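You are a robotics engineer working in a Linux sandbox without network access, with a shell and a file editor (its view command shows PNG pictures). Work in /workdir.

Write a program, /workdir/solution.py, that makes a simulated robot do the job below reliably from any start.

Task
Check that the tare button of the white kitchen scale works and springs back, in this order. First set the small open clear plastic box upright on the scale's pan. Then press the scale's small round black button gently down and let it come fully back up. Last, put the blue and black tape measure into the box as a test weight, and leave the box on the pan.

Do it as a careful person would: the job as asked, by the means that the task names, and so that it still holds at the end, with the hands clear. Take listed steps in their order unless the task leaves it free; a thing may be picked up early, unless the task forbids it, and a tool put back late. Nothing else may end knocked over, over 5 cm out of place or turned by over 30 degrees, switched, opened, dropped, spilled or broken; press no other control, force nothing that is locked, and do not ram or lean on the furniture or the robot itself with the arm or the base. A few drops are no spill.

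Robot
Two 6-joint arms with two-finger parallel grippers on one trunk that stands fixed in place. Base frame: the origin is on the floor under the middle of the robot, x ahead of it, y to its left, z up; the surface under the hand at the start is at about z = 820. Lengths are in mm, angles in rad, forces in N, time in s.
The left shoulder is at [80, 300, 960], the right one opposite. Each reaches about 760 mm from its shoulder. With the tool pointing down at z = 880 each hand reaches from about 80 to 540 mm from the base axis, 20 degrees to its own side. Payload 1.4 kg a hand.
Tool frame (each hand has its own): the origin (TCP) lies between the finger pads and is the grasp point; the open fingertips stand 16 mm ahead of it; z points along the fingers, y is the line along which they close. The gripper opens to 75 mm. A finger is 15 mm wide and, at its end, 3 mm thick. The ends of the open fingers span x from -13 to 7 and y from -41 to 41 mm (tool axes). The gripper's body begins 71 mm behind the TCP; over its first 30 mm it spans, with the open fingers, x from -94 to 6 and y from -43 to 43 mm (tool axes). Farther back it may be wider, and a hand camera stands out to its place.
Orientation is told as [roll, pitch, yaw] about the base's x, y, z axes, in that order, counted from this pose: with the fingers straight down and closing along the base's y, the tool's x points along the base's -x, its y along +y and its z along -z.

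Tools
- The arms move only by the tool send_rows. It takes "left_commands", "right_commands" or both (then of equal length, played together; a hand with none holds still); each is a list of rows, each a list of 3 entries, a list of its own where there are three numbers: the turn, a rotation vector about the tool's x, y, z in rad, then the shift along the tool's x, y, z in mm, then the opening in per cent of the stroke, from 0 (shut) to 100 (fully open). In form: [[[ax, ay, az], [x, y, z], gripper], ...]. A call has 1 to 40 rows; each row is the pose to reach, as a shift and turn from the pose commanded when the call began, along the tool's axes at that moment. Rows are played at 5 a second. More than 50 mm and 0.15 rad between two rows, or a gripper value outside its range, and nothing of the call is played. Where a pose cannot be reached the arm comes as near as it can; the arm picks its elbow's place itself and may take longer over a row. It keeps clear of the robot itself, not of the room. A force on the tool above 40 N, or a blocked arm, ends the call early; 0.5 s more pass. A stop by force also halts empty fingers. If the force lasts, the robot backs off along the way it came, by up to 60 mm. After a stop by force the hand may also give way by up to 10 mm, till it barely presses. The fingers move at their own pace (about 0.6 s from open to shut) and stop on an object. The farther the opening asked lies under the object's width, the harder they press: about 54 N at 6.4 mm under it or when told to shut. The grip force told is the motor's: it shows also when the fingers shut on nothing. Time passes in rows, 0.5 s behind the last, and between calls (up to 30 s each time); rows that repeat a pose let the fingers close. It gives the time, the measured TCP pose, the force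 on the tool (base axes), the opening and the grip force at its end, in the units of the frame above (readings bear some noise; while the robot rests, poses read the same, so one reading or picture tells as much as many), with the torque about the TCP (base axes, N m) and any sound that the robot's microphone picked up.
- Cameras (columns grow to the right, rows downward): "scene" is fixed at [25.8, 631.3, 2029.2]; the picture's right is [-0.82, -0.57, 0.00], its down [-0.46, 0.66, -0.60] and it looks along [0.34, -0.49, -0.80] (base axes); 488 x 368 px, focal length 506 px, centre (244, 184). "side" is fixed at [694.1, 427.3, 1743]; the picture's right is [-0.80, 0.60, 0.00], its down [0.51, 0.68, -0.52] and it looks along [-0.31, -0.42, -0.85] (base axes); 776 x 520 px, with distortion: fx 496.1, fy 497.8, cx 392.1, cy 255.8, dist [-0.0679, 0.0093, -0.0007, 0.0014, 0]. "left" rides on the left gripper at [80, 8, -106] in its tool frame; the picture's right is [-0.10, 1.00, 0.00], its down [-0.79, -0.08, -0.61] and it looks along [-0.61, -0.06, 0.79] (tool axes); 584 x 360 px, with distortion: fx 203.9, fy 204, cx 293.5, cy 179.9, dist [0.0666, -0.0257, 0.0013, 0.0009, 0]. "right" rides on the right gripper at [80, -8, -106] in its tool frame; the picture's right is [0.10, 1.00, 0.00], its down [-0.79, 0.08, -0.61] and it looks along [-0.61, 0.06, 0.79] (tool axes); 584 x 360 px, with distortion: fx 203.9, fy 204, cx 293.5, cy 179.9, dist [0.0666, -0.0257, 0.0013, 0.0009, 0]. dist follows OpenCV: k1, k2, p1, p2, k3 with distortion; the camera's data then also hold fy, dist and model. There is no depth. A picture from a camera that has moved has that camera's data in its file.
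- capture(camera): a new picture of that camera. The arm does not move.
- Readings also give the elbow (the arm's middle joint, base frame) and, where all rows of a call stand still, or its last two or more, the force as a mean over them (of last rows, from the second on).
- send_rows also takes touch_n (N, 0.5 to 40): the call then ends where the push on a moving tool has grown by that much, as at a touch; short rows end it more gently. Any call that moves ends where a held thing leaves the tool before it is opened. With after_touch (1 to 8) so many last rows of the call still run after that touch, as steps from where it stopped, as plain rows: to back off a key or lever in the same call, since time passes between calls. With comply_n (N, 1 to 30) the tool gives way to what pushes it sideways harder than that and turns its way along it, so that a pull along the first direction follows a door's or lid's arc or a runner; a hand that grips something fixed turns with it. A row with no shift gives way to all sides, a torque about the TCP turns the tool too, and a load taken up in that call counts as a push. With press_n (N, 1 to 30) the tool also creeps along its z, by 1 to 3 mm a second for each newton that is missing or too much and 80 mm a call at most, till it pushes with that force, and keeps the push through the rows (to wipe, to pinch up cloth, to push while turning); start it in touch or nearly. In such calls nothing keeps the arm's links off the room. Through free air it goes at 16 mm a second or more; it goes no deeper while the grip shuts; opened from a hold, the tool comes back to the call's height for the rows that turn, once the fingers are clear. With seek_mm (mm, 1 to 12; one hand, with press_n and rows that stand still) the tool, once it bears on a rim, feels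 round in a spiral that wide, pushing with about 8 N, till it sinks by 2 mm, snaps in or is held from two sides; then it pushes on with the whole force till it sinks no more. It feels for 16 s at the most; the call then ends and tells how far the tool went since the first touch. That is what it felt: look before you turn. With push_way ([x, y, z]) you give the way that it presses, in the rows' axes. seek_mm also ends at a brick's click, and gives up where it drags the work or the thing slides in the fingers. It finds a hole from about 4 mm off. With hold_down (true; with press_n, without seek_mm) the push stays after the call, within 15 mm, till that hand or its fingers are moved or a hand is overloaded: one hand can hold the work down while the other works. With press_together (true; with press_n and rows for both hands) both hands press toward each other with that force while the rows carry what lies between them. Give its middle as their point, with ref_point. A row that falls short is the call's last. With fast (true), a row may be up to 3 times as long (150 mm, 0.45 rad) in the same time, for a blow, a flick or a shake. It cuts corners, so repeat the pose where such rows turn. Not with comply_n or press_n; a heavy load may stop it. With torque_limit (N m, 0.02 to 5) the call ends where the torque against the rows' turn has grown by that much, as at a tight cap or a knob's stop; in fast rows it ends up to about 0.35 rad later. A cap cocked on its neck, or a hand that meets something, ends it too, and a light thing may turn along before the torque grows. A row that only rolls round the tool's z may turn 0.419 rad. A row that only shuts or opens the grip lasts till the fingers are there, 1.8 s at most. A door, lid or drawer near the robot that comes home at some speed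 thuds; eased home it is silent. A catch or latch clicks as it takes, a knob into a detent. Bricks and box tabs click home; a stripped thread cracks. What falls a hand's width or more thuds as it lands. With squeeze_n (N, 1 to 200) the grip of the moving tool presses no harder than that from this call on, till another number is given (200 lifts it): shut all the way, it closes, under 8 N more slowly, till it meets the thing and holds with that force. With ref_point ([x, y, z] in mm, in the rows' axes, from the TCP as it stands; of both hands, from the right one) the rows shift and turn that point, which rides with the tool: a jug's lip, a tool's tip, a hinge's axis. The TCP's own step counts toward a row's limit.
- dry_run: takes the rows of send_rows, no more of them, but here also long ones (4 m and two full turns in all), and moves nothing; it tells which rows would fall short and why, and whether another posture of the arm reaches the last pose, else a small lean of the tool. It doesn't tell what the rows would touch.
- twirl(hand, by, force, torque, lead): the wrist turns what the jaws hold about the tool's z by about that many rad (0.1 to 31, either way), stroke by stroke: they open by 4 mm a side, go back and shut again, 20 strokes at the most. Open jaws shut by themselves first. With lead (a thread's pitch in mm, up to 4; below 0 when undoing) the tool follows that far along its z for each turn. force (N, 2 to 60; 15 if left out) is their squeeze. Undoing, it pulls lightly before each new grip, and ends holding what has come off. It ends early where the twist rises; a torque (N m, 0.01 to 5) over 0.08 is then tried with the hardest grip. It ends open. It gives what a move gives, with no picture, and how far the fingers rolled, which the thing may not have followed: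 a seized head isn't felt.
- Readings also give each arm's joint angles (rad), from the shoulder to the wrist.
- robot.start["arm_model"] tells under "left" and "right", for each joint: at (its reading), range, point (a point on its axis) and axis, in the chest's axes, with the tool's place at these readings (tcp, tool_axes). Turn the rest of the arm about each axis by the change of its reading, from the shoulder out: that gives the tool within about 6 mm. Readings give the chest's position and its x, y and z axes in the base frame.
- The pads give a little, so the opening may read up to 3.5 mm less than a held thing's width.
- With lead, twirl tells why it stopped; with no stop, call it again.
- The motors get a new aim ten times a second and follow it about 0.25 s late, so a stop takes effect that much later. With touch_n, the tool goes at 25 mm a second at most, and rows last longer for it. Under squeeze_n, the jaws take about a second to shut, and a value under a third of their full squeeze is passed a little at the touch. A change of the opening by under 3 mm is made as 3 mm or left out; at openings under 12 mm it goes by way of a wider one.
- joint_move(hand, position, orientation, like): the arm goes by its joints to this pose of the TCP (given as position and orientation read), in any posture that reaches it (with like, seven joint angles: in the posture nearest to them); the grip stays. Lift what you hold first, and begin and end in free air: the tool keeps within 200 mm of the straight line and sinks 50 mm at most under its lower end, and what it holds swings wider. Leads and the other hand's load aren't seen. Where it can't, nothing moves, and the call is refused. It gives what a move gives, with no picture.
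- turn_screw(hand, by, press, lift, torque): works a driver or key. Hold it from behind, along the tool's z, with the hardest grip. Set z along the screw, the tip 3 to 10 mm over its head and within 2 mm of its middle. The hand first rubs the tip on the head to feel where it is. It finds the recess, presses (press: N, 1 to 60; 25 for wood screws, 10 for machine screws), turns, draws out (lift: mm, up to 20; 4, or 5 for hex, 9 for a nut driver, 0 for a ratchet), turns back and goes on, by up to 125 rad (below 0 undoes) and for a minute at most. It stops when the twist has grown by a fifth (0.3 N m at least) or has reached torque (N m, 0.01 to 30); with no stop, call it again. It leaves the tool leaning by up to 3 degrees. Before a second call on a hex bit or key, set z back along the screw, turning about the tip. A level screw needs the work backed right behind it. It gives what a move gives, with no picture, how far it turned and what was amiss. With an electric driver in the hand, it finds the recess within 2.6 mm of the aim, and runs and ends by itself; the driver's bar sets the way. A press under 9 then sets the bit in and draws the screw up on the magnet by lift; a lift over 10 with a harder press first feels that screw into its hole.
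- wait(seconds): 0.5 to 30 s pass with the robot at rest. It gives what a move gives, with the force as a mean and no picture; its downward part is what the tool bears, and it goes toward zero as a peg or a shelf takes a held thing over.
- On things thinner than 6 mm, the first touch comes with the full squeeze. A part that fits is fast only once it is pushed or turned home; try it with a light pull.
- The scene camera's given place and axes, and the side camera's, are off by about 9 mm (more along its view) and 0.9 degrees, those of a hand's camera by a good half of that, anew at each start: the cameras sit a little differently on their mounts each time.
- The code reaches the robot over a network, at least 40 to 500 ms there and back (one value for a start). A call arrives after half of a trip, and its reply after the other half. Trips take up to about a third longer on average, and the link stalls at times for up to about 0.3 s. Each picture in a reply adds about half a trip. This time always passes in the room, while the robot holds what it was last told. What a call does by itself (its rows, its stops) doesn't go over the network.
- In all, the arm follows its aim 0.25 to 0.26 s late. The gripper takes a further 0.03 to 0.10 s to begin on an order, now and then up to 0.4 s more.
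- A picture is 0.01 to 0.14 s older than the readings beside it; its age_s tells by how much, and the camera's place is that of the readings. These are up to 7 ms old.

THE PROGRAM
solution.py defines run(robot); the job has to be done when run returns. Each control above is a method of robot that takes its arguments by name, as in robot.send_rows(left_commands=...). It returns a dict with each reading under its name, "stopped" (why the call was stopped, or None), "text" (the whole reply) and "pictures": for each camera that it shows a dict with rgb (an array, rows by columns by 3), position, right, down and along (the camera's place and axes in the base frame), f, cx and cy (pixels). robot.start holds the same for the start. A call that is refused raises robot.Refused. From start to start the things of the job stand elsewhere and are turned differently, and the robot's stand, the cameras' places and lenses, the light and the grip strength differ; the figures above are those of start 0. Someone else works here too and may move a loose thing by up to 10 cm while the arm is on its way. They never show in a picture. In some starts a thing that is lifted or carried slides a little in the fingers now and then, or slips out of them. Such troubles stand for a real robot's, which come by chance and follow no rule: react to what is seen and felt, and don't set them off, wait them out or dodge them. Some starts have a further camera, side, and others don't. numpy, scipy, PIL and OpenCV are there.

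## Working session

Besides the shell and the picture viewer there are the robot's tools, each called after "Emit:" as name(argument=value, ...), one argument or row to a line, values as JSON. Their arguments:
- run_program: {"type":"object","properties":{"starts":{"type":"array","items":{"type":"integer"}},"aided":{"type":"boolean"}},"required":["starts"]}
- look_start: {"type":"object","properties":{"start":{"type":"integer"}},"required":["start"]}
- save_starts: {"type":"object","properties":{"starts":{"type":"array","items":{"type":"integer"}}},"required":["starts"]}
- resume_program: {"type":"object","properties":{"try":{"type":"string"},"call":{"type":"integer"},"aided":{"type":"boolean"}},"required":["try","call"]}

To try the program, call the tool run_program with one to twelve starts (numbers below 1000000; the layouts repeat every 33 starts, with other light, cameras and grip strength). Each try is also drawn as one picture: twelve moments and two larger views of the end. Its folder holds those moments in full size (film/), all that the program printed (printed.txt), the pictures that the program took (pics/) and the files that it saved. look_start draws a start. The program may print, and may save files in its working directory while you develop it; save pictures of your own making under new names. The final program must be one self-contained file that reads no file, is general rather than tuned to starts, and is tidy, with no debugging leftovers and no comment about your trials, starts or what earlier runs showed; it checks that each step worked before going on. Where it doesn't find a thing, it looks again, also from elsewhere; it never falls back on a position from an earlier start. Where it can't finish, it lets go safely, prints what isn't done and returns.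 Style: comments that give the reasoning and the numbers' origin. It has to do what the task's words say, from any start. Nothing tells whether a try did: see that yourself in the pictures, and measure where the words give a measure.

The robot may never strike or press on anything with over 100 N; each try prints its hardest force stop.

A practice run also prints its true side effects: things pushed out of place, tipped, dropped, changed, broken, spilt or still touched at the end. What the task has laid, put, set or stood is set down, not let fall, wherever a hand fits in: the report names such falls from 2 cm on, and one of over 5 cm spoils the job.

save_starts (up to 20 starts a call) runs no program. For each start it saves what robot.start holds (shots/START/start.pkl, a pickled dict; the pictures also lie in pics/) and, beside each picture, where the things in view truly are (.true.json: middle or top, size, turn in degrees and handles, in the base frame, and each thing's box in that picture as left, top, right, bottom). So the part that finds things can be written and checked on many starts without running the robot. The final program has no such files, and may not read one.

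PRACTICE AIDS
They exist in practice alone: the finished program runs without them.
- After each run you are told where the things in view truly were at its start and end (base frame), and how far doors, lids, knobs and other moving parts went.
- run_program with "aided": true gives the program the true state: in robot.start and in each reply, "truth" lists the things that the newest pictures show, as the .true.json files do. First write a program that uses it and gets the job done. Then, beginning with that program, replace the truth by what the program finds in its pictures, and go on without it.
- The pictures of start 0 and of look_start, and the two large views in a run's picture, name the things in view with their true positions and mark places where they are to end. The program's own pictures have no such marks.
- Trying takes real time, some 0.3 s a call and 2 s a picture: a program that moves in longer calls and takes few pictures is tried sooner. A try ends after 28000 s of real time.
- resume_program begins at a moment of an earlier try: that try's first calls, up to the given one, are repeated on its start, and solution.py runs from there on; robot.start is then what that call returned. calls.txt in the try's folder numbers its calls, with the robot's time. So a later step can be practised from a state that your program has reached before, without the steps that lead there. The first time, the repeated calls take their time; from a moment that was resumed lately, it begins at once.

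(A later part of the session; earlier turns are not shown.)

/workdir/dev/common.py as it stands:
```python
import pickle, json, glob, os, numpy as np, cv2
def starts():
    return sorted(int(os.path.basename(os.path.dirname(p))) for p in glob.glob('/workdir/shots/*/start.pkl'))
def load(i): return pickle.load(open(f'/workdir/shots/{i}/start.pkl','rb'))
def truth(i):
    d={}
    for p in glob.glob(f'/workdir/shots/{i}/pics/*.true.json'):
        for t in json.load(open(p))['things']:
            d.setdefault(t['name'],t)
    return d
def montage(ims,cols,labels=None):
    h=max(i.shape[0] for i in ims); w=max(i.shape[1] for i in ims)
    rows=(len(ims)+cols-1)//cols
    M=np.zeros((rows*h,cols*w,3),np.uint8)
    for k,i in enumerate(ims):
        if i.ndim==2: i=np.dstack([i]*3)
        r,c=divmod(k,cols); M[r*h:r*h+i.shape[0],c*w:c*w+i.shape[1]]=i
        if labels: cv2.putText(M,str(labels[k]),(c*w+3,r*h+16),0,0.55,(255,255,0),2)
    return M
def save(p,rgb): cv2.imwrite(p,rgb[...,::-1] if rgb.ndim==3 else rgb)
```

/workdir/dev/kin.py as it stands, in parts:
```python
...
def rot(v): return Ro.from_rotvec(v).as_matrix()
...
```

View /workdir/dev/z.png

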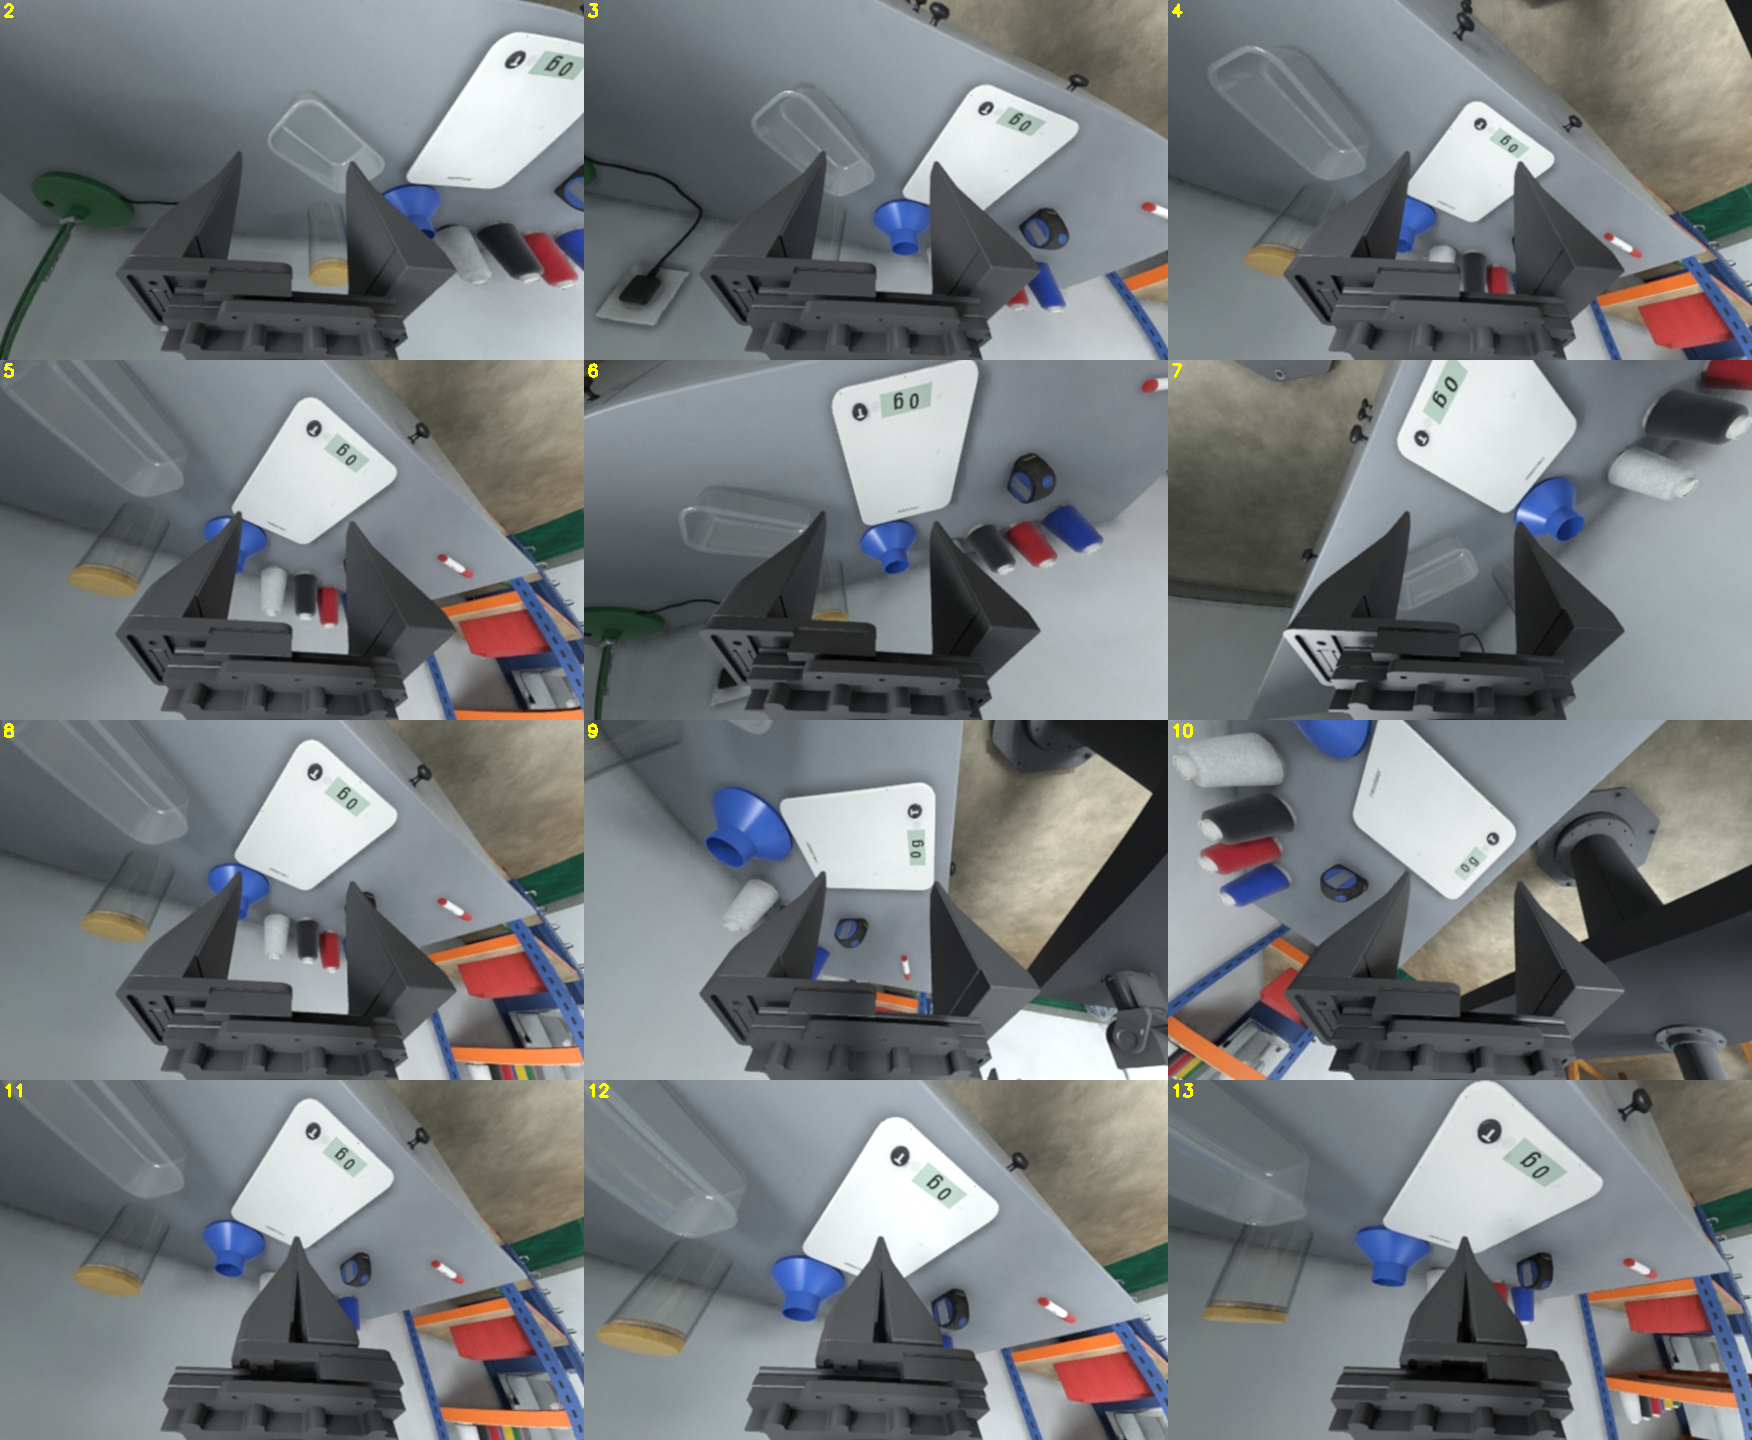

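View /workdir/dev/z2.png

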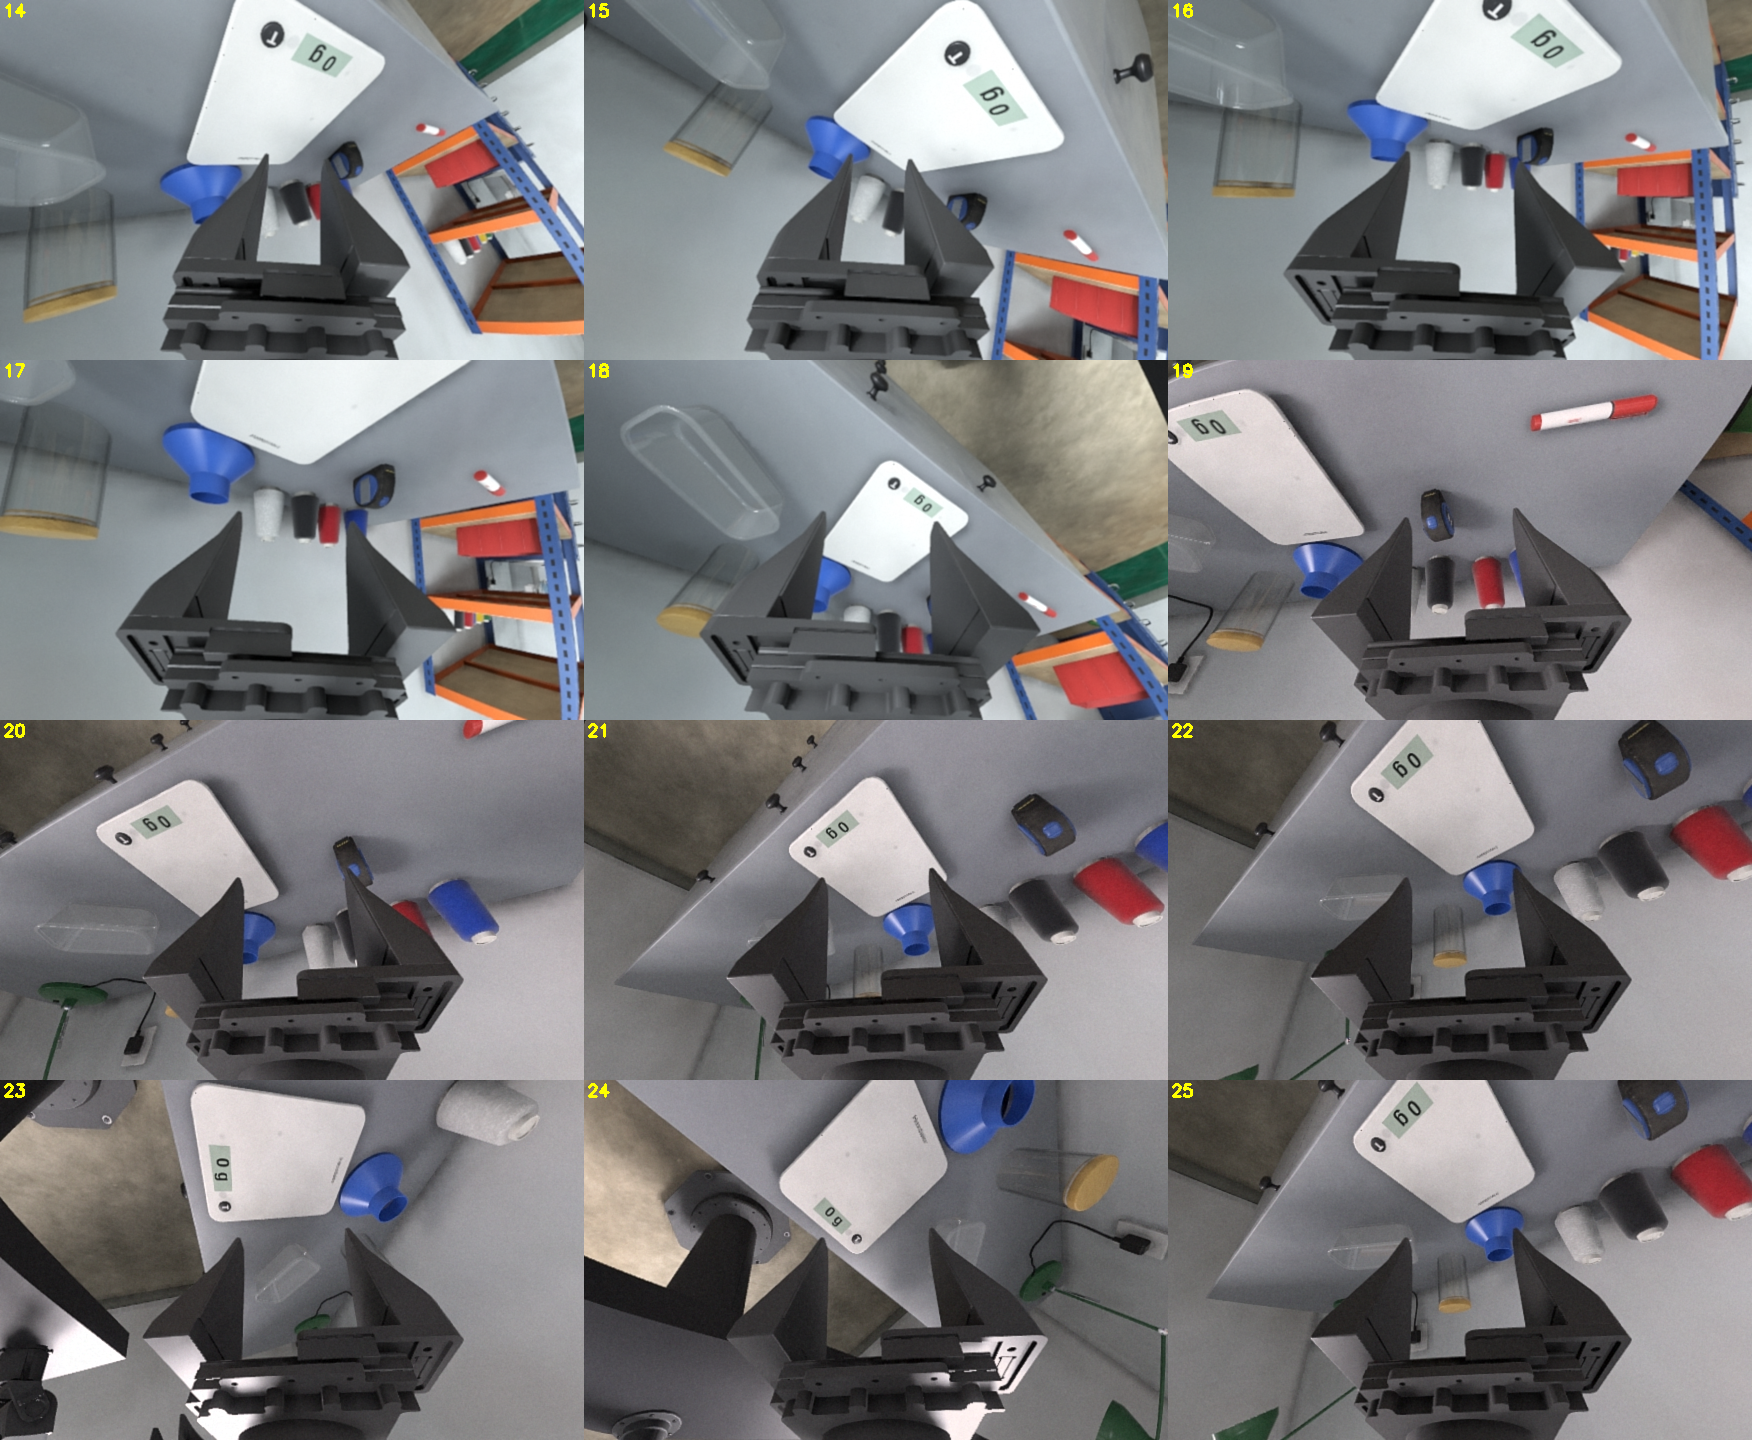

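```bash
cd /workdir/dev; cat > vis0.py <<'E'
import numpy as np, cv2
from kin import *
from scipy.ndimage import map_coordinates
from scipy.optimize import least_squares
class Cam:
    def __init__(s,pic):
        s.rgb=pic['rgb']; s.p=np.array(pic['position'],float)
        U,_,V=np.linalg.svd(np.array([pic['right'],pic['down'],pic['along']],float).T); s.R=U@V
        s.fx=pic['f']; s.fy=pic.get('fy',pic['f']); s.cx=pic['cx']; s.cy=pic['cy']; s.d=np.array(pic.get('dist',[0]*5),float)
        s.g=cv2.cvtColor(s.rgb,cv2.COLOR_RGB2GRAY).astype(np.float32)
    def proj(s,P,p=None,R=None):
        c=(P-(s.p if p is None else p))@(s.R if R is None else R)
        z=np.maximum(c[...,2],1e-3); x=c[...,0]/z; y=c[...,1]/z; r2=np.minimum(x*x+y*y,3.6); k1,k2,p1,p2,k3=s.d
        f=1+r2*(k1+r2*(k2+r2*k3))
        return np.stack([s.fx*(x*f+2*p1*x*y+p2*(r2+2*x*x))+s.cx,s.fy*(y*f+p1*(r2+2*y*y)+2*p2*x*y)+s.cy],-1)
def rrect(a,b,r,step):
    # ccw outline with outward normals
    P=[];N=[]
    for k,(sx,sy) in enumerate([(1,1),(-1,1),(-1,-1),(1,-1)]):
        n=max(1,int(r*np.pi/2/step+.5)) if r>0 else 0
        for t in (np.arange(n)+.5)/max(n,1):
            an=(k+t)*np.pi/2; d=np.array([np.cos(an),np.sin(an)]); P.append([sx*(a-r),sy*(b-r)]+r*d); N.append(d)
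        d=np.array([np.cos((k+1)*np.pi/2),np.sin((k+1)*np.pi/2)]).round(); L=(a-r) if k%2==0 else (b-r); n=int(2*L/step+.5)
        for t in (np.arange(n)+.5)/max(n,1):
            P.append(d*[a,b]+np.array([-d[1],d[0]])*L*(2*t-1)); N.append(d)
    return np.array(P),np.array(N)
def samp(im,uv): return map_coordinates(im,[uv[...,1],uv[...,0]],order=1,mode='nearest')
E
cat > t1.py <<'E'
from common import *; from vis0 import *
import sys
np.set_printoptions(precision=1,suppress=True,linewidth=200)
def model(c,G):
    out=[]
    for (cx,cy,a,b,r,z,pol,st) in [(0,0,G[0],G[1],G[2],838,-1,6),(-86,-55,G[3],G[3],G[3],841,1,4),(G[4],G[5],G[6],G[7],0,838,1,5)]:
        P,N=rrect(a,b,r,st); out.append(np.c_[P+[cx,cy]+c[:2],np.full(len(P),z),N,np.zeros(len(P)),np.full(len(P),pol)])
    return np.vstack(out)
G0=[110,85,18,10,-81,0,14,28]
def fit(cam,M,mask):
    P=M[:,:3];N=M[:,3:6];pol=M[:,6]; T=np.c_[-N[:,1],N[:,0],N[:,2]]
    g=cv2.GaussianBlur(cam.g,(0,0),2); gx=cv2.Sobel(g,-1,1,0)/8; gy=cv2.Sobel(g,-1,0,1)/8
    def nrm(p,R):
        u=cam.proj(P,p,R); t=cam.proj(P+T,p,R)-u; n=np.c_[t[:,1],-t[:,0]]; n/=np.linalg.norm(n,axis=1)[:,None]+1e-9
        return u,n*np.sign(((cam.proj(P+N,p,R)-u)*n).sum(1))[:,None]
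    best=(-1,)
    for rz in np.radians([-4,0,4]):
        R=cam.R@rot([0,0,rz]); u,n=nrm(cam.p,R)
        for rx in np.radians(np.arange(-9,9.1,.6)):
          for ry in np.radians(np.arange(-9,9.1,.6)):
            R2=R@rot([rx,ry,0]); u=cam.proj(P[::2],cam.p,R2)
            ok=(u[:,0]>0)&(u[:,0]<g.shape[1]-1)&(u[:,1]>0)&(u[:,1]<g.shape[0]-1); ui=u[ok].round().astype(int)
            sc=np.clip((gx[ui[:,1],ui[:,0]]*n[::2][ok,0]+gy[ui[:,1],ui[:,0]]*n[::2][ok,1])*pol[::2][ok],-2,5).sum()
            if sc>best[0]: best=(sc,R2)
    p,R=cam.p.copy(),best[1]; g=cv2.GaussianBlur(cam.g,(0,0),.7)
    for w in (10,6,4,3,2,2):
        u,n=nrm(p,R); o=np.arange(-w-.5,w+.6,.25); pr=samp(g,u[:,None]+o[None,:,None]*n[:,None]); d=(pr[:,4:]-pr[:,:-4])*pol[:,None]; k=d.argmax(1); e=u+o[2:-2][k][:,None]*n
        ok=(d.max(1)>5)&(k>0)&(k<d.shape[1]-1)&(samp(mask,e)>.99)
        f=lambda x:np.r_[((cam.proj(P[ok],p+x[:3],rot(x[3:])@R)-e[ok])*n[ok]).sum(1),(p+x[:3]-cam.p)/60]
        x=least_squares(f,np.zeros(6),loss='cauchy',f_scale=max(.4,w/5),x_scale=[1,1,1,.003,.003,.003]).x; r=f(x)[:-3]; p=p+x[:3]; R=rot(x[3:])@R
    return p,R,ok,e,n,r
if __name__=='__main__':
  res={}
  for st in (0,1,2,5):
    L=pickle.load(open(f'../runs/004_start{st}/log.pkl','rb')); c=np.array(truth(st)['kitchen scale']['centre'])
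    M=model(c,G0); ims=[]; res[st]=[]
    for nm,rd,r in L[1:]:
        cam=Cam(r['pictures'][nm]); mask=np.zeros(cam.g.shape,np.float32); mask[2:-2,2:-2]=1
        if nm!='scene':
            dark=cv2.dilate(((cam.g<90)*1).astype(np.uint8),np.ones((7,7))); dark[:145]=0; mask[dark>0]=0
        p,R,ok,e,n,rr=fit(cam,M,mask); res[st].append((nm,rd,r['pictures'][nm],p,R,ok,e,n))
        dR=R@cam.R.T
        if nm!='scene':
            tp=np.array(rd[nm+'_position']); tt=p+dR@(tp-cam.p)-tp
        else: tt=None
        print(st,nm,ok.sum(),'rms %.2f'%np.sqrt(np.median(rr**2)),'dp',p-cam.p,'dR',np.degrees(Ro.from_matrix(dR).as_rotvec()),'tcp',tt,np.array(rd.get(nm+'_joint angles',[0]))*57.3)
        im=cam.rgb.copy()
        for u in cam.proj(M[:,:3],p,R): cv2.circle(im,(int(u[0]+.5),int(u[1]+.5)),0,(255,0,0),-1)
        ims.append(im)
    save(f's{st}.png',montage(ims[:16],4))
  pickle.dump(res,open('res.pkl','wb'))
E
time python3 t1.py
```

```text
0 scene 163 rms 0.22 dp [ 3.2 -7.5 -5.9] dR [ 0.6  0.5 -0.2] tcp None [0.]
0 right 104 rms 0.23 dp [ 8.4 -5.3 -3.4] dR [-2.8  0.1  3. ] tcp [ 7.1 -5.1 -4.5] [ 8.6 31.7  0.  57.1 82.1 90.   0.1]
0 right 91 rms 0.24 dp [13.5 -2.8 -1.8] dR [-3.1 -0.4  3.2] tcp [11.7 -3.3 -3.6] [23.  33.8  0.  55.2 83.2 89.8  0. ]
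0 right 105 rms 0.24 dp [15.1 -0.8 -7. ] dR [-2.4 -1.6  3.2] tcp [14.2 -1.  -7.7] [39.  33.7  0.  55.6 82.9 90.3  0.1]
0 right 144 rms 0.24 dp [15.   3.   2.2] dR [-4.1 -1.2  3.1] tcp [12.7  1.7 -1.2] [38.7 33.5  0.  54.3 74.2 90.1  0.1]
0 right 137 rms 0.25 dp [ 8.1 -4.7 -6.8] dR [-4.1 -1.5  2.9] tcp [ 9.1 -4.7 -5.4] [34.  27.7  0.  60.8 70.5 88.5 40.2]
0 right 116 rms 0.21 dp [ -1.6  -7.8 -14. ] dR [-3.6 -1.3  3. ] tcp [ 2.4 -9.3 -9.9] [32.  19.9  0.  74.8 65.2 87.7 83.9]
0 right 152 rms 0.24 dp [15.9 -0.6 -0.1] dR [-3.5 -1.4  2.6] tcp [14.3 -1.3 -2.6] [38.1 30.5  0.  55.2 73.4 89.6  0.9]
0 right 144 rms 0.25 dp [11.4 11.1  2.3] dR [-3.4 -1.9  2.6] tcp [ 9.9  7.  -2.7] [ 42.7  29.3   0.   60.8  70.9  91.1 -41.4]
0 right 125 rms 0.24 dp [ 3.  20.5  5.4] dR [-4.1 -1.9  2.6] tcp [ 3.2 11.6 -0.9] [ 45.2  20.4   0.   74.7  65.3  92.4 -83.6]
0 right 145 rms 0.24 dp [15.1  1.5  1. ] dR [-3.7 -1.5  3. ] tcp [13.   1.  -1.8] [38.8 30.4  0.  55.1 73.4 90.5 -0.7]
0 right 125 rms 0.26 dp [13.6  2.3  1.7] dR [-4.4 -1.6  1.9] tcp [12.2  1.9 -2. ] [38.4 28.4  0.  81.  36.8 90.   0.1]
0 right 113 rms 0.22 dp [13.   4.1 -3.9] dR [-4.  -2.4  1.7] tcp [11.8  4.  -7.1] [31.3 28.3  0.  82.1 34.6 69.5  5.5]
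0 right 125 rms 0.22 dp [14.4  1.   6.7] dR [-4.7 -1.1  1.5] tcp [13.4  0.2  2.9] [ 45.5  28.1   0.   82.3  34.5 110.   -4.7]
0 right 110 rms 0.22 dp [14.2  1.9  1.3] dR [-4.4 -2.   1.1] tcp [12.9  2.9 -2. ] [ 39.1  17.6   0.  102.9  10.7  90.9  -1. ]
0 right 67 rms 0.04 dp [15.2 -5.2  2.9] dR [-3.5 -1.4  2. ] tcp [12.6 -3.  -0.2] [38.3 28.8  0.  76.1 28.6 89.6  0.2]
0 right 109 rms 0.23 dp [14.4 -1.  -7.9] dR [-2.4 -1.8  3.4] tcp [13.6 -0.9 -8.4] [38.4 34.4  0.  53.9 83.5 89.7 -0.1]
0 left 90 rms 0.23 dp [ 3.2 -2.3  2.8] dR [ 2.6 -0.8 -0.7] tcp [4.5 0.7 4.1] [-3.5 32.5  0.  55.6 83.1 89.7 -0.2]
0 left 86 rms 0.22 dp [ 2.8 -3.2  3.5] dR [ 2.8 -1.6 -0.6] tcp [5.2 0.4 5. ] [10.9 34.   0.  55.  83.  89.8 -0.3]
0 left 105 rms 0.21 dp [-70.9 -10.  -35.7] dR [  3.5 -20.5   0. ] tcp [-42.1  -5.   -4.4] [26.4 33.6  0.  55.7 83.  89.9  0.1]
0 left 108 rms 0.24 dp [ 8.2 -7.2  5.3] dR [ 3.  -0.9 -0.4] tcp [ 9. -4.  4.] [26.3 33.2  0.  53.4 74.9 90.   0.2]
0 left 137 rms 0.25 dp [ 3.6 -8.7  5.2] dR [ 1.9 -1.7 -0.3] tcp [ 5.6 -6.3  3.8] [ 30.5  27.8   0.   61.1  70.4  91.7 -40.6]
0 left 95 rms 0.24 dp [ -0.3 -10.7   5.3] dR [ 1.3 -1.4 -0.6] tcp [ 1.4 -8.3  3.2] [ 33.   20.3   0.   74.9  65.1  92.3 -83.7]
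0 left 117 rms 0.24 dp [ 5.2 -6.3  3.6] dR [ 2.5 -1.5 -0.4] tcp [ 6.7 -3.9  3.7] [26.7 30.4  0.  55.  73.3 90.4 -0.8]
0 left 98 rms 0.28 dp [21.2 -3.1  6. ] dR [ 3.   1.8 -0.1] tcp [18.6  0.9  3.1] [22.  29.6  0.  60.3 71.3 88.7 40.9]
0 left 102 rms 0.21 dp [-0.2  1.9 -3.3] dR [ 2.4 -0.2 -0.7] tcp [ 0.8  5.  -0.7] [19.8 19.9  0.  75.4 64.8 87.7 83.9]
0 left 116 rms 0.23 dp [ 5.9 -3.3  3. ] dR [ 2.3 -1.4 -0.1] tcp [ 7.6 -0.7  3.3] [25.9 30.5  0.  55.  73.6 89.5  0.8]
0 left 88 rms 0.26 dp [ 9.4 -6.5  6.2] dR [ 3.3 -0.5 -0.4] tcp [ 9.8 -2.2  4. ] [26.4 29.8  0.  74.1 62.1 90.2 -0.1]
0 left 128 rms 0.23 dp [ 6.6 -2.9  4. ] dR [ 2.3 -1.3  0.2] tcp [ 7.8 -0.7  4. ] [ 26.4  10.7   0.  103.5  30.7  90.   -0.2]
0 left 124 rms 0.21 dp [ 6.5 -2.8  6.3] dR [ 2.1 -1.3  0.2] tcp [ 7.5 -1.   7.2] [ 34.9  11.    0.  104.2  29.3 111.   -3.9]
0 left 118 rms 0.22 dp [ 7.5 -3.   3.7] dR [ 2.6 -1.2  0.1] tcp [ 8.4 -1.1  2.5] [ 17.9  12.5   0.  104.1  29.6  69.6   3.4]
0 left 117 rms 0.24 dp [ 7.4 -1.3  6.4] dR [ 2.2 -1.   0.6] tcp [8.2 0.3 5.9] [ 25.9   2.2   0.  121.8   7.1  89.3   0.6]
0 left 65 rms 0.19 dp [ 1.3 -3.1  4.8] dR [ 2.4 -1.8  0.9] tcp [ 2.9 -0.5  5.8] [26.6 11.9  0.  99.9 22.2 90.6  0.1]
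0 left 95 rms 0.22 dp [ 6.  -2.6 -0.3] dR [ 1.7 -1.6 -1. ] tcp [ 7.9 -1.1  0.6] [26.3 33.6  0.  55.  83.1 90.  -0.5]
1 scene 131 rms 0.25 dp [-16.6  26.5 -85.4] dR [-5.5 -0.9  0.7] tcp None [0.]
1 right 100 rms 0.24 dp [-3.8 15.9  2.8] dR [-0.9  1.  -6.1] tcp [-4.5  4.2  1. ] [ 5.2 32.5  0.  56.2 82.4 90.   0.2]
1 right 114 rms 0.24 dp [-1.2 11.4  6.8] dR [-2.   1.5 -5.8] tcp [-0.4 -0.6  3.4] [20.5 33.5  0.  55.6 82.8 90.2  0.1]
1 right 128 rms 0.23 dp [-1.6  6.2  3.2] dR [-2.   1.2 -5.7] tcp [ 1.7 -4.5 -0.3] [35.2 34.   0.  54.9 83.3 89.9 -0.2]
1 right 142 rms 0.23 dp [-1.4  5.8  4.3] dR [-1.5  2.2 -5.5] tcp [ 1.7 -4.6 -0.7] [35.6 33.   0.  54.7 74.3 90.1  0.1]
1 right 134 rms 0.24 dp [4.8 8.7 3.9] dR [-1.2  2.5 -5.2] tcp [ 2.  -2.7 -0.9] [31.5 27.6  0.  61.3 70.4 88.6 40.8]
1 right 117 rms 0.24 dp [13.8  3.9  2.5] dR [-0.7  3.  -5.5] tcp [ 4.3 -4.6 -1.1] [29.  20.   0.  74.9 64.8 87.8 84. ]
1 right 147 rms 0.23 dp [-2.1  5.9  4.1] dR [-1.2  2.3 -5.5] tcp [ 1.3 -4.3 -0.8] [35.  30.8  0.  54.7 73.7 89.6  0.4]
1 right 142 rms 0.25 dp [-9.  -1.3 -0.6] dR [-1.1  1.5 -5.7] tcp [-1.8 -6.5 -3.4] [ 39.6  29.2   0.   60.7  71.2  91.4 -40.8]
1 right 152 rms 0.21 dp [-6.5 -8.2 -2.3] dR [-1.2  1.5 -5.6] tcp [-1.5 -8.5 -3.5] [ 42.2  20.2   0.   74.8  65.1  92.4 -84. ]
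1 right 138 rms 0.20 dp [-2.6  7.   4.3] dR [-1.2  2.3 -5.2] tcp [ 0.4 -2.5 -0.7] [35.6 30.4  0.  55.1 73.4 90.1 -0.5]
1 right 113 rms 0.22 dp [-2.4  7.2  5.7] dR [-2.   2.  -5.2] tcp [ 0.2 -3.4  0.6] [35.5 40.2  0.  55.5 68.8 89.9 -0.1]
1 right 125 rms 0.19 dp [-3.4  4.4  0.4] dR [ 0.   2.9 -4.9] tcp [ 0.2 -4.  -4.7] [35.5 21.9  0.  91.1 33.7 90.2  0.5]
1 right 121 rms 0.23 dp [-3.1  4.6  3. ] dR [-0.6  4.4 -4.6] tcp [ 0.7 -3.2 -5. ] [27.7 21.2  0.  92.4 31.5 69.6  4.7]
1 right 132 rms 0.23 dp [-1.2  1.8 -3.6] dR [ 1.1  1.6 -4.7] tcp [ 2.7 -6.4 -5.5] [ 43.   21.3   0.   92.1  32.3 110.4  -4.5]
1 right 127 rms 0.24 dp [-2.3  3.2 -2.6] dR [ 1.3  3.8 -3.9] tcp [ 2.3 -3.7 -7.8] [ 35.7  10.3   0.  112.2   7.5  90.5  -0.5]
1 right 74 rms 0.17 dp [-4.5  2.9 -0.4] dR [ 1.   3.6 -4.1] tcp [-0.  -4.3 -5.8] [35.3 21.4  0.  87.1 25.2 89.6  0. ]
1 right 130 rms 0.24 dp [-1.9  5.8  1.6] dR [-1.7  1.2 -5.5] tcp [ 1.4 -4.2 -1.6] [35.4 34.4  0.  53.9 83.9 89.8  0. ]
1 left 87 rms 0.21 dp [-8.8 -6.3  6.2] dR [ 2.8 -3.1 -0.4] tcp [-3.9 -2.4 11.1] [ 1.1 32.3  0.  56.7 82.3 89.8 -0.2]
1 left 100 rms 0.24 dp [-3.3 -5.5  9.6] dR [ 2.2 -2.9 -0.8] tcp [ 1.  -3.1 12.9] [15.8 33.5  0.  55.7 82.9 90.3 -0.1]
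1 left 111 rms 0.25 dp [-4.3 -2.6  2.8] dR [ 0.3 -3.6 -0.7] tcp [ 0.9 -3.2  7.6] [30.7 33.8  0.  55.1 83.2 90.   0. ]
1 left 116 rms 0.23 dp [-5.3 -5.9  7.1] dR [ 1.1 -3.4 -0.2] tcp [-1.1 -4.9 11.4] [30.8 33.7  0.  53.4 74.6 89.8  0.1]
1 left 146 rms 0.25 dp [-7.2 -9.3 13.4] dR [ 1.1 -3.6  0. ] tcp [-2.1 -7.8 14.5] [ 35.2  27.6   0.   61.2  70.4  91.5 -40.5]
1 left 123 rms 0.02 dp [-10.8  -7.6  16.4] dR [ 0.2 -4.1 -0.3] tcp [-3.7 -7.1 15.2] [ 37.5  20.5   0.   74.3  65.6  92.3 -83.8]
1 left 129 rms 0.24 dp [-7.  -6.6  6.8] dR [ 0.9 -3.5 -0.4] tcp [-3.1 -6.1 11.6] [31.3 30.   0.  56.1 72.7 90.3 -0.9]
1 left 103 rms 0.27 dp [ 7.1 -0.2  8.2] dR [ 0.3 -1.4 -0.9] tcp [ 9.  -1.5 10.8] [26.5 29.7  0.  59.5 71.9 88.6 41.1]
1 left 100 rms 0.23 dp [-10.1  -1.5   5.6] dR [ 0.5 -3.3 -0.9] tcp [-3.8 -1.9 10.8] [24.5 19.9  0.  75.2 64.9 87.8 84.1]
1 left 129 rms 0.23 dp [-5.4 -6.5  8.1] dR [ 1.2 -3.4 -0. ] tcp [-1.3 -5.  12.4] [30.3 30.6  0.  55.1 73.6 89.5  0.7]
1 left 104 rms 0.18 dp [-3.1 -7.8  9.9] dR [ 1.6 -2.9 -0.2] tcp [ 0.7 -5.9 12.7] [30.7 32.2  0.  68.4 63.7 90.  -0.2]
1 left 136 rms 0.25 dp [-4.8 -5.6  9.3] dR [ 1.  -3.2  0.4] tcp [-1.9 -4.  13.9] [ 31.   15.2   0.  100.   31.1  90.1  -0.3]
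1 left 132 rms 0.25 dp [-7.6 -7.4  9.4] dR [ 0.4 -3.1  0.6] tcp [-4.9 -6.  15.1] [ 39.4  14.8   0.  100.6  30.  110.9  -4.4]
1 left 134 rms 0.22 dp [-4.3 -4.5  6.1] dR [ 1.5 -3.7  0.2] tcp [-1.7 -3.1 10.2] [ 23.   15.6   0.  100.   30.1  69.9   4.1]
1 left 90 rms 0.22 dp [ 1.9 -1.2  6.9] dR [-0.2 -2.8  0.4] tcp [ 2.7 -0.4 12.6] [ 30.4   4.6   0.  118.5   7.2  89.2   1. ]
1 left 63 rms 0.23 dp [-27.2 -20.4   1.5] dR [ 2.2 -6.3  3.8] tcp [-21.1 -12.4  11.2] [31.  15.3  0.  95.7 23.1 90.1 -0.1]
1 left 115 rms 0.23 dp [-4.8 -3.3  3.5] dR [ 0.3 -3.7 -0.7] tcp [ 0.5 -3.8  8.2] [31.1 33.3  0.  55.9 82.6 90.5 -0.2]
2 scene 163 rms 0.26 dp [-5.9  2.7  0.1] dR [-0.4  0.5 -0.2] tcp None [0.]
2 right 115 rms 0.23 dp [1.  0.3 1.8] dR [ 0.3 -0.5 -0.7] tcp [ 1.8 -0.4  2.6] [-6.7 32.1  0.  57.1 82.  90.2 -0.1]
2 right 93 rms 0.25 dp [ 2.9 -1.4  6.2] dR [-0.2  0.2 -0.7] tcp [ 2.9 -3.   5.8] [ 8.  34.5  0.  53.2 84.1 90.  -0.2]
2 right 74 rms 0.21 dp [ 7.2 -6.7 -4.1] dR [ 0.9  0.1 -0.3] tcp [ 7.3 -5.6 -3.5] [23.4 33.8  0.  57.8 81.5 89.8  0.1]
2 right 141 rms 0.23 dp [ 4.8 -2.2  3.1] dR [-0.1  0.6 -0.2] tcp [ 4.3 -2.7  2. ] [23.4 32.5  0.  52.5 75.1 89.9  0.1]
2 right 130 rms 0.23 dp [ 0.8 -2.8  1.7] dR [-0.3  0.1 -0.2] tcp [ 0.7 -3.5  1.6] [19.  28.2  0.  60.9 71.  88.7 40.9]
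2 right 137 rms 0.23 dp [-1.3 -2.5  0.9] dR [-0.2  0.2 -0.5] tcp [-2.  -3.5  0.9] [16.6 20.1  0.  75.  64.8 87.6 83.8]
2 right 145 rms 0.24 dp [ 5.1 -5.1  0.4] dR [ 0.5  0.4 -0.3] tcp [ 4.9 -5.1  0.2] [22.9 30.4  0.  55.3 73.4 89.8  0.6]
2 right 150 rms 0.25 dp [5.8 0.8 4.6] dR [-0.4  1.  -0.4] tcp [ 4.9 -0.1  3.2] [ 27.6  29.1   0.   60.6  71.3  91.4 -41.3]
2 right 142 rms 0.23 dp [2.1 4.8 3.4] dR [-0.8  0.7 -0.6] tcp [1.8 3.4 2.3] [ 29.9  20.1   0.   75.2  64.9  92.3 -83.7]
2 right 136 rms 0.24 dp [ 4.7 -3.   1.8] dR [0.2 0.4 0.1] tcp [ 4.2 -2.7  1.2] [23.8 30.9  0.  54.4 73.8 90.4 -0.4]
2 right 123 rms 0.26 dp [ 4.4 -2.9  3.3] dR [-0.2  0.8  0.1] tcp [ 3.7 -2.8  1.7] [23.3 30.9  0.  76.7 37.8 90.   0.2]
2 right 114 rms 0.25 dp [ 4.7 -3.1  3. ] dR [-0.4  0.7  0.1] tcp [ 4.1 -3.   1.2] [16.3 31.   0.  77.3 36.5 69.8  5.5]
2 right 129 rms 0.24 dp [ 5.3 -3.9  5.2] dR [-0.1  0.9 -0.1] tcp [ 4.7 -4.3  3.2] [ 29.7  31.5   0.   77.3  36.7 109.4  -5.1]
2 right 123 rms 0.26 dp [ 3.9 -3.   1.2] dR [0.1 0.6 0. ] tcp [ 3.7 -2.9  0. ] [ 23.8  21.    0.  100.   10.   90.8  -0.7]
2 right 67 rms 0.21 dp [-4.6  0.6  0.4] dR [-0.6 -0.4 -0.5] tcp [-3.9 -0.7  0.7] [23.3 32.5  0.  70.  31.3 90.1  0.2]
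2 right 99 rms 0.23 dp [ 6.7 -7.4 -7.4] dR [ 1.5 -0.1 -0.1] tcp [ 6.9 -5.  -6.1] [23.1 33.9  0.  55.6 82.8 89.9 -0.1]
2 left 81 rms 0.23 dp [  7.6 -10.4  -5.6] dR [ 2.2 -2.   1. ] tcp [11.1 -5.2 -2.5] [ 2.2 32.6  0.  56.3 82.5 90.  -1. ]
2 left 41 rms 0.13 dp [43.5  1.2  6.7] dR [ 2.3  0.4 -4. ] tcp [40.3 -0.9  4.6] [17.7 34.4  0.  53.8 83.5 89.9  0.1]
2 left 57 rms 0.15 dp [  8.3 -14.6 -17.8] dR [ 0.2 -2.9  1.1] tcp [ 14.  -12.8 -14.2] [32.9 34.   0.  56.2 82.4 89.9  0.4]
2 left 111 rms 0.21 dp [  9.5 -13.6  -5.1] dR [ 0.8 -1.9  0.8] tcp [ 12.8 -11.3  -3. ] [32.9 32.8  0.  53.2 75.1 90.   0. ]
2 left 125 rms 0.27 dp [ -0.5 -16.3  -6.5] dR [ 0.  -2.1  1. ] tcp [  4.2 -15.6  -5. ] [ 37.2  27.6   0.   61.6  70.   91.5 -40.5]
2 left 125 rms 0.24 dp [ -9.4 -13.2  -6.5] dR [-0.1 -1.9  0.9] tcp [ -4.8 -13.6  -7. ] [ 39.2  20.5   0.   74.   65.6  92.4 -84. ]
2 left 139 rms 0.24 dp [  7.7 -14.9  -4.7] dR [ 0.7 -2.1  0.7] tcp [ 11.  -13.   -2.2] [33.3 30.   0.  56.  72.7 90.3 -0.8]
2 left 124 rms 0.26 dp [11.5 -6.3 -8. ] dR [ 1.2 -2.   0.8] tcp [14.3 -3.2 -4.4] [28.6 29.4  0.  60.2 71.4 88.9 41.2]
2 left 118 rms 0.22 dp [ 9.6  2.2 -7.3] dR [ 1.1 -1.2  0.9] tcp [10.9  5.4 -4.7] [26.1 19.8  0.  75.7 64.8 87.3 83.9]
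2 left 131 rms 0.24 dp [  9.7 -14.2  -0.6] dR [ 1.1 -1.7  1. ] tcp [ 12.9 -11.3   0.8] [32.4 31.   0.  54.2 73.9 89.8  0.5]
2 left 120 rms 0.23 dp [  8.2 -15.1  -1.8] dR [ 0.8 -1.8  1.6] tcp [ 11.5 -11.7   0.5] [33.  47.3  0.  48.5 49.8 90.   0.4]
2 left 118 rms 0.22 dp [  8.5 -13.9  -1.8] dR [ 0.3 -1.9  1.2] tcp [ 11.1 -11.4   1.6] [ 38.9  46.9   0.   52.   45.4 109.2  -6.9]
2 left 106 rms 0.35 dp [ 13.1 -12.8   2.7] dR [ 1.3 -0.6 -0. ] tcp [ 13.4 -12.    1.7] [27.1 47.4  0.  51.3 46.6 71.1  5.8]
2 left 109 rms 0.24 dp [  6.8 -14.8   3. ] dR [ 0.5 -1.6  1.7] tcp [  9.2 -11.5   5.3] [32.5 33.   0.  81.5 16.5 89.6  0.9]
2 left 56 rms 0.18 dp [11.6 -6.   2.6] dR [-0.8 -0.9  0.5] tcp [12.5 -5.2  5.2] [32.9 50.5  0.  39.1 43.8 90.1 -0.1]
2 left 56 rms 0.23 dp [  9.  -14.6 -12.6] dR [ 0.9 -2.5  0.7] tcp [ 13.9 -12.3 -10. ] [32.9 35.5  0.  53.9 83.2 90.5 -0.5]
5 scene 162 rms 0.25 dp [-7.5  2.4  8.9] dR [-0.2 -0.8 -1. ] tcp None [0.]
5 right 109 rms 0.23 dp [5.5 5.8 1.5] dR [-0.5  2.3 -1.9] tcp [ 2.   1.9 -2.3] [ 3.  32.8  0.  55.5 82.9 90.1  0.2]
5 right 87 rms 0.22 dp [-25.7  17.5  53.1] dR [-7.6 -0.  -4.4] tcp [-23.7  -2.   49.7] [17.9 33.6  0.  55.1 83.4 90.   0.1]
5 right 55 rms 0.22 dp [ 5.2 -1.5 -6.8] dR [-0.6  1.7 -2.1] tcp [ 4.3 -5.3 -9.6] [32.7 33.8  0.  56.7 82.4 89.8 -0.1]
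5 right 137 rms 0.25 dp [ 3.5 -0.9 -2.7] dR [-1.2  2.1 -2. ] tcp [ 2.8 -5.5 -7.2] [33.  32.5  0.  54.  74.2 90.  -0.2]
5 right 122 rms 0.26 dp [8.1 0.5 0.4] dR [-1.4  2.6 -1.5] tcp [ 4.6 -4.2 -4.5] [28.8 28.3  0.  60.2 71.2 88.3 40.5]
5 right 121 rms 0.24 dp [11.9 -2.1 -1.9] dR [-1.2  2.9 -1.7] tcp [ 5.5 -6.5 -4.7] [26.3 19.7  0.  75.6 64.5 87.7 83.9]
5 right 143 rms 0.24 dp [ 3.8 -0.9 -2.3] dR [-1.   2.2 -2. ] tcp [ 3.2 -5.4 -6.8] [32.5 30.6  0.  54.9 73.7 89.8  0.8]
5 right 152 rms 0.27 dp [-0.5 -1.3 -0.7] dR [-1.9  2.1 -2. ] tcp [-0.3 -5.4 -5.1] [ 37.3  29.    0.   61.1  70.6  91.4 -41.2]
5 right 145 rms 0.24 dp [-2.6 -4.  -4.7] dR [-2.1  1.6 -2.2] tcp [-2.6 -7.  -6.9] [ 39.5  20.6   0.   74.1  65.7  92.3 -83.8]
5 right 131 rms 0.24 dp [2.3 2.5 1.9] dR [-1.7  2.2 -1.7] tcp [ 1.4 -2.4 -3.5] [33.3 29.9  0.  56.1 72.8 90.2 -0.3]
5 right 129 rms 0.25 dp [1.4 2.8 0.9] dR [-1.7  2.6 -1.7] tcp [ 1.5 -1.6 -5.8] [32.9 30.5  0.  76.4 38.6 90.1 -0.1]
5 right 111 rms 0.20 dp [1.  3.7 2.3] dR [-1.8  3.  -1.7] tcp [ 1.4 -0.2 -5.2] [25.9 30.4  0.  78.5 35.4 69.7  5.7]
5 right 131 rms 0.24 dp [ 4.  -0.2 -1.6] dR [-1.2  2.  -1.9] tcp [ 4.3 -4.7 -6.8] [ 39.5  31.1   0.   78.3  36.3 109.5  -5. ]
5 right 132 rms 0.22 dp [ 2.2  2.4 -4.2] dR [-0.9  2.7 -1.5] tcp [  3.6  -0.6 -10.3] [ 33.4  20.3   0.  100.7  10.1  90.6  -0.6]
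5 right 74 rms 0.21 dp [-8.8  7.2 -2.5] dR [-1.8  1.6 -2.6] tcp [-5.9  1.8 -7.9] [32.7 31.5  0.  72.  30.1 89.5 -0.3]
5 right 69 rms 0.19 dp [ 4.3  0.3 -0.7] dR [-1.5  1.8 -1.8] tcp [ 2.8 -4.5 -4.4] [32.9 34.5  0.  53.9 84.  89.8  0.4]
5 left 97 rms 0.23 dp [-0.2 -2.7 -3.3] dR [ 1.6 -0.7  1.4] tcp [ 1.   2.2 -2.2] [-1.9 33.   0.  55.3 82.7 89.8 -0.2]
5 left 103 rms 0.23 dp [ 4.6  0.5 -0.7] dR [ 1.7 -0.6  1. ] tcp [ 6.   4.8 -0.6] [12.8 33.6  0.  54.9 83.2 89.9 -0.1]
5 left 68 rms 0.17 dp [ 7.2  2.1 -0.8] dR [ 1.  -0.5  1.1] tcp [ 9.   5.3 -1. ] [28.  33.8  0.  55.3 83.4 89.8 -0.1]
5 left 136 rms 0.22 dp [ 6.  -0.4 -2.6] dR [ 1.4 -0.9  1.1] tcp [ 8.3  3.3 -2.6] [28.  32.7  0.  55.1 73.9 89.8  0. ]
5 left 114 rms 0.25 dp [ 4.  -1.7 -3. ] dR [ 0.7 -1.2  1.2] tcp [ 7.6  0.2 -3.1] [ 32.6  28.1   0.   60.9  70.4  91.9 -40.4]
5 left 101 rms 0.18 dp [-2.  -4.2 -4.1] dR [ 0.5 -1.7  1.2] tcp [ 2.7 -3.4 -5.1] [ 34.5  19.9   0.   74.8  65.2  92.4 -84. ]
5 left 138 rms 0.22 dp [ 5.5 -0.6 -2.5] dR [ 1.2 -0.9  0.8] tcp [ 7.5  2.3 -2.2] [28.5 30.9  0.  54.2 74.  90.  -0.8]
5 left 137 rms 0.24 dp [ 3.1  2.2 -6.1] dR [ 1.4 -0.6  0.9] tcp [ 4.   5.8 -4.9] [23.8 28.9  0.  61.3 70.8 88.7 40.8]
5 left 118 rms 0.25 dp [ 1.8 -2.  -5.6] dR [1.9 0.1 1.1] tcp [ 0.6  2.6 -4.1] [21.5 20.1  0.  75.2 64.9 87.6 84. ]
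5 left 132 rms 0.25 dp [ 7.  -0.7 -0.6] dR [ 1.5 -0.6  1.2] tcp [ 8.9  3.3 -1. ] [27.8 30.5  0.  54.6 73.7 89.9  1. ]
5 left 99 rms 0.24 dp [ 7.3 -1.9  1.4] dR [ 2.1 -0.2  1. ] tcp [ 8.6  2.7 -0.3] [28.1 46.1  0.  45.7 73.3 90.  -0.3]
5 left 124 rms 0.23 dp [ 6.1 -0.2 -1.3] dR [ 1.2 -0.4  1.3] tcp [ 7.9  3.2 -1.9] [28.  24.3  0.  87.6 34.3 89.9 -0.2]
5 left 113 rms 0.22 dp [6.9 2.3 0.4] dR [ 0.6 -0.6  1.1] tcp [8.4 5.  1.2] [ 35.7  24.    0.   88.4  32.7 110.6  -4.9]
5 left 121 rms 0.23 dp [ 5.3 -2.6 -3.5] dR [ 1.4 -0.2  1.3] tcp [ 7.2  0.7 -5.1] [20.8 24.1  0.  88.3 32.8 69.9  4.8]
5 left 121 rms 0.22 dp [ 7.3  0.7 -1.4] dR [ 0.6 -0.1  1.5] tcp [ 9.1  3.9 -1.8] [ 27.9  13.6   0.  108.2   8.6  89.6   0.5]
5 left 67 rms 0.16 dp [-1.1 -4.  -2.8] dR [ 1.2 -1.3  2.3] tcp [ 2.   0.9 -1.6] [28.  24.5  0.  82.4 26.9 89.9 -0.4]
5 left 71 rms 0.22 dp [6.6 1.1 1.5] dR [ 1.3 -0.4  1.3] tcp [8.4 5.  1.1] [28.2 33.3  0.  55.9 82.7 90.1  0. ]
real	0m27.421s
user	0m27.135s
sys	0m0.428s
```

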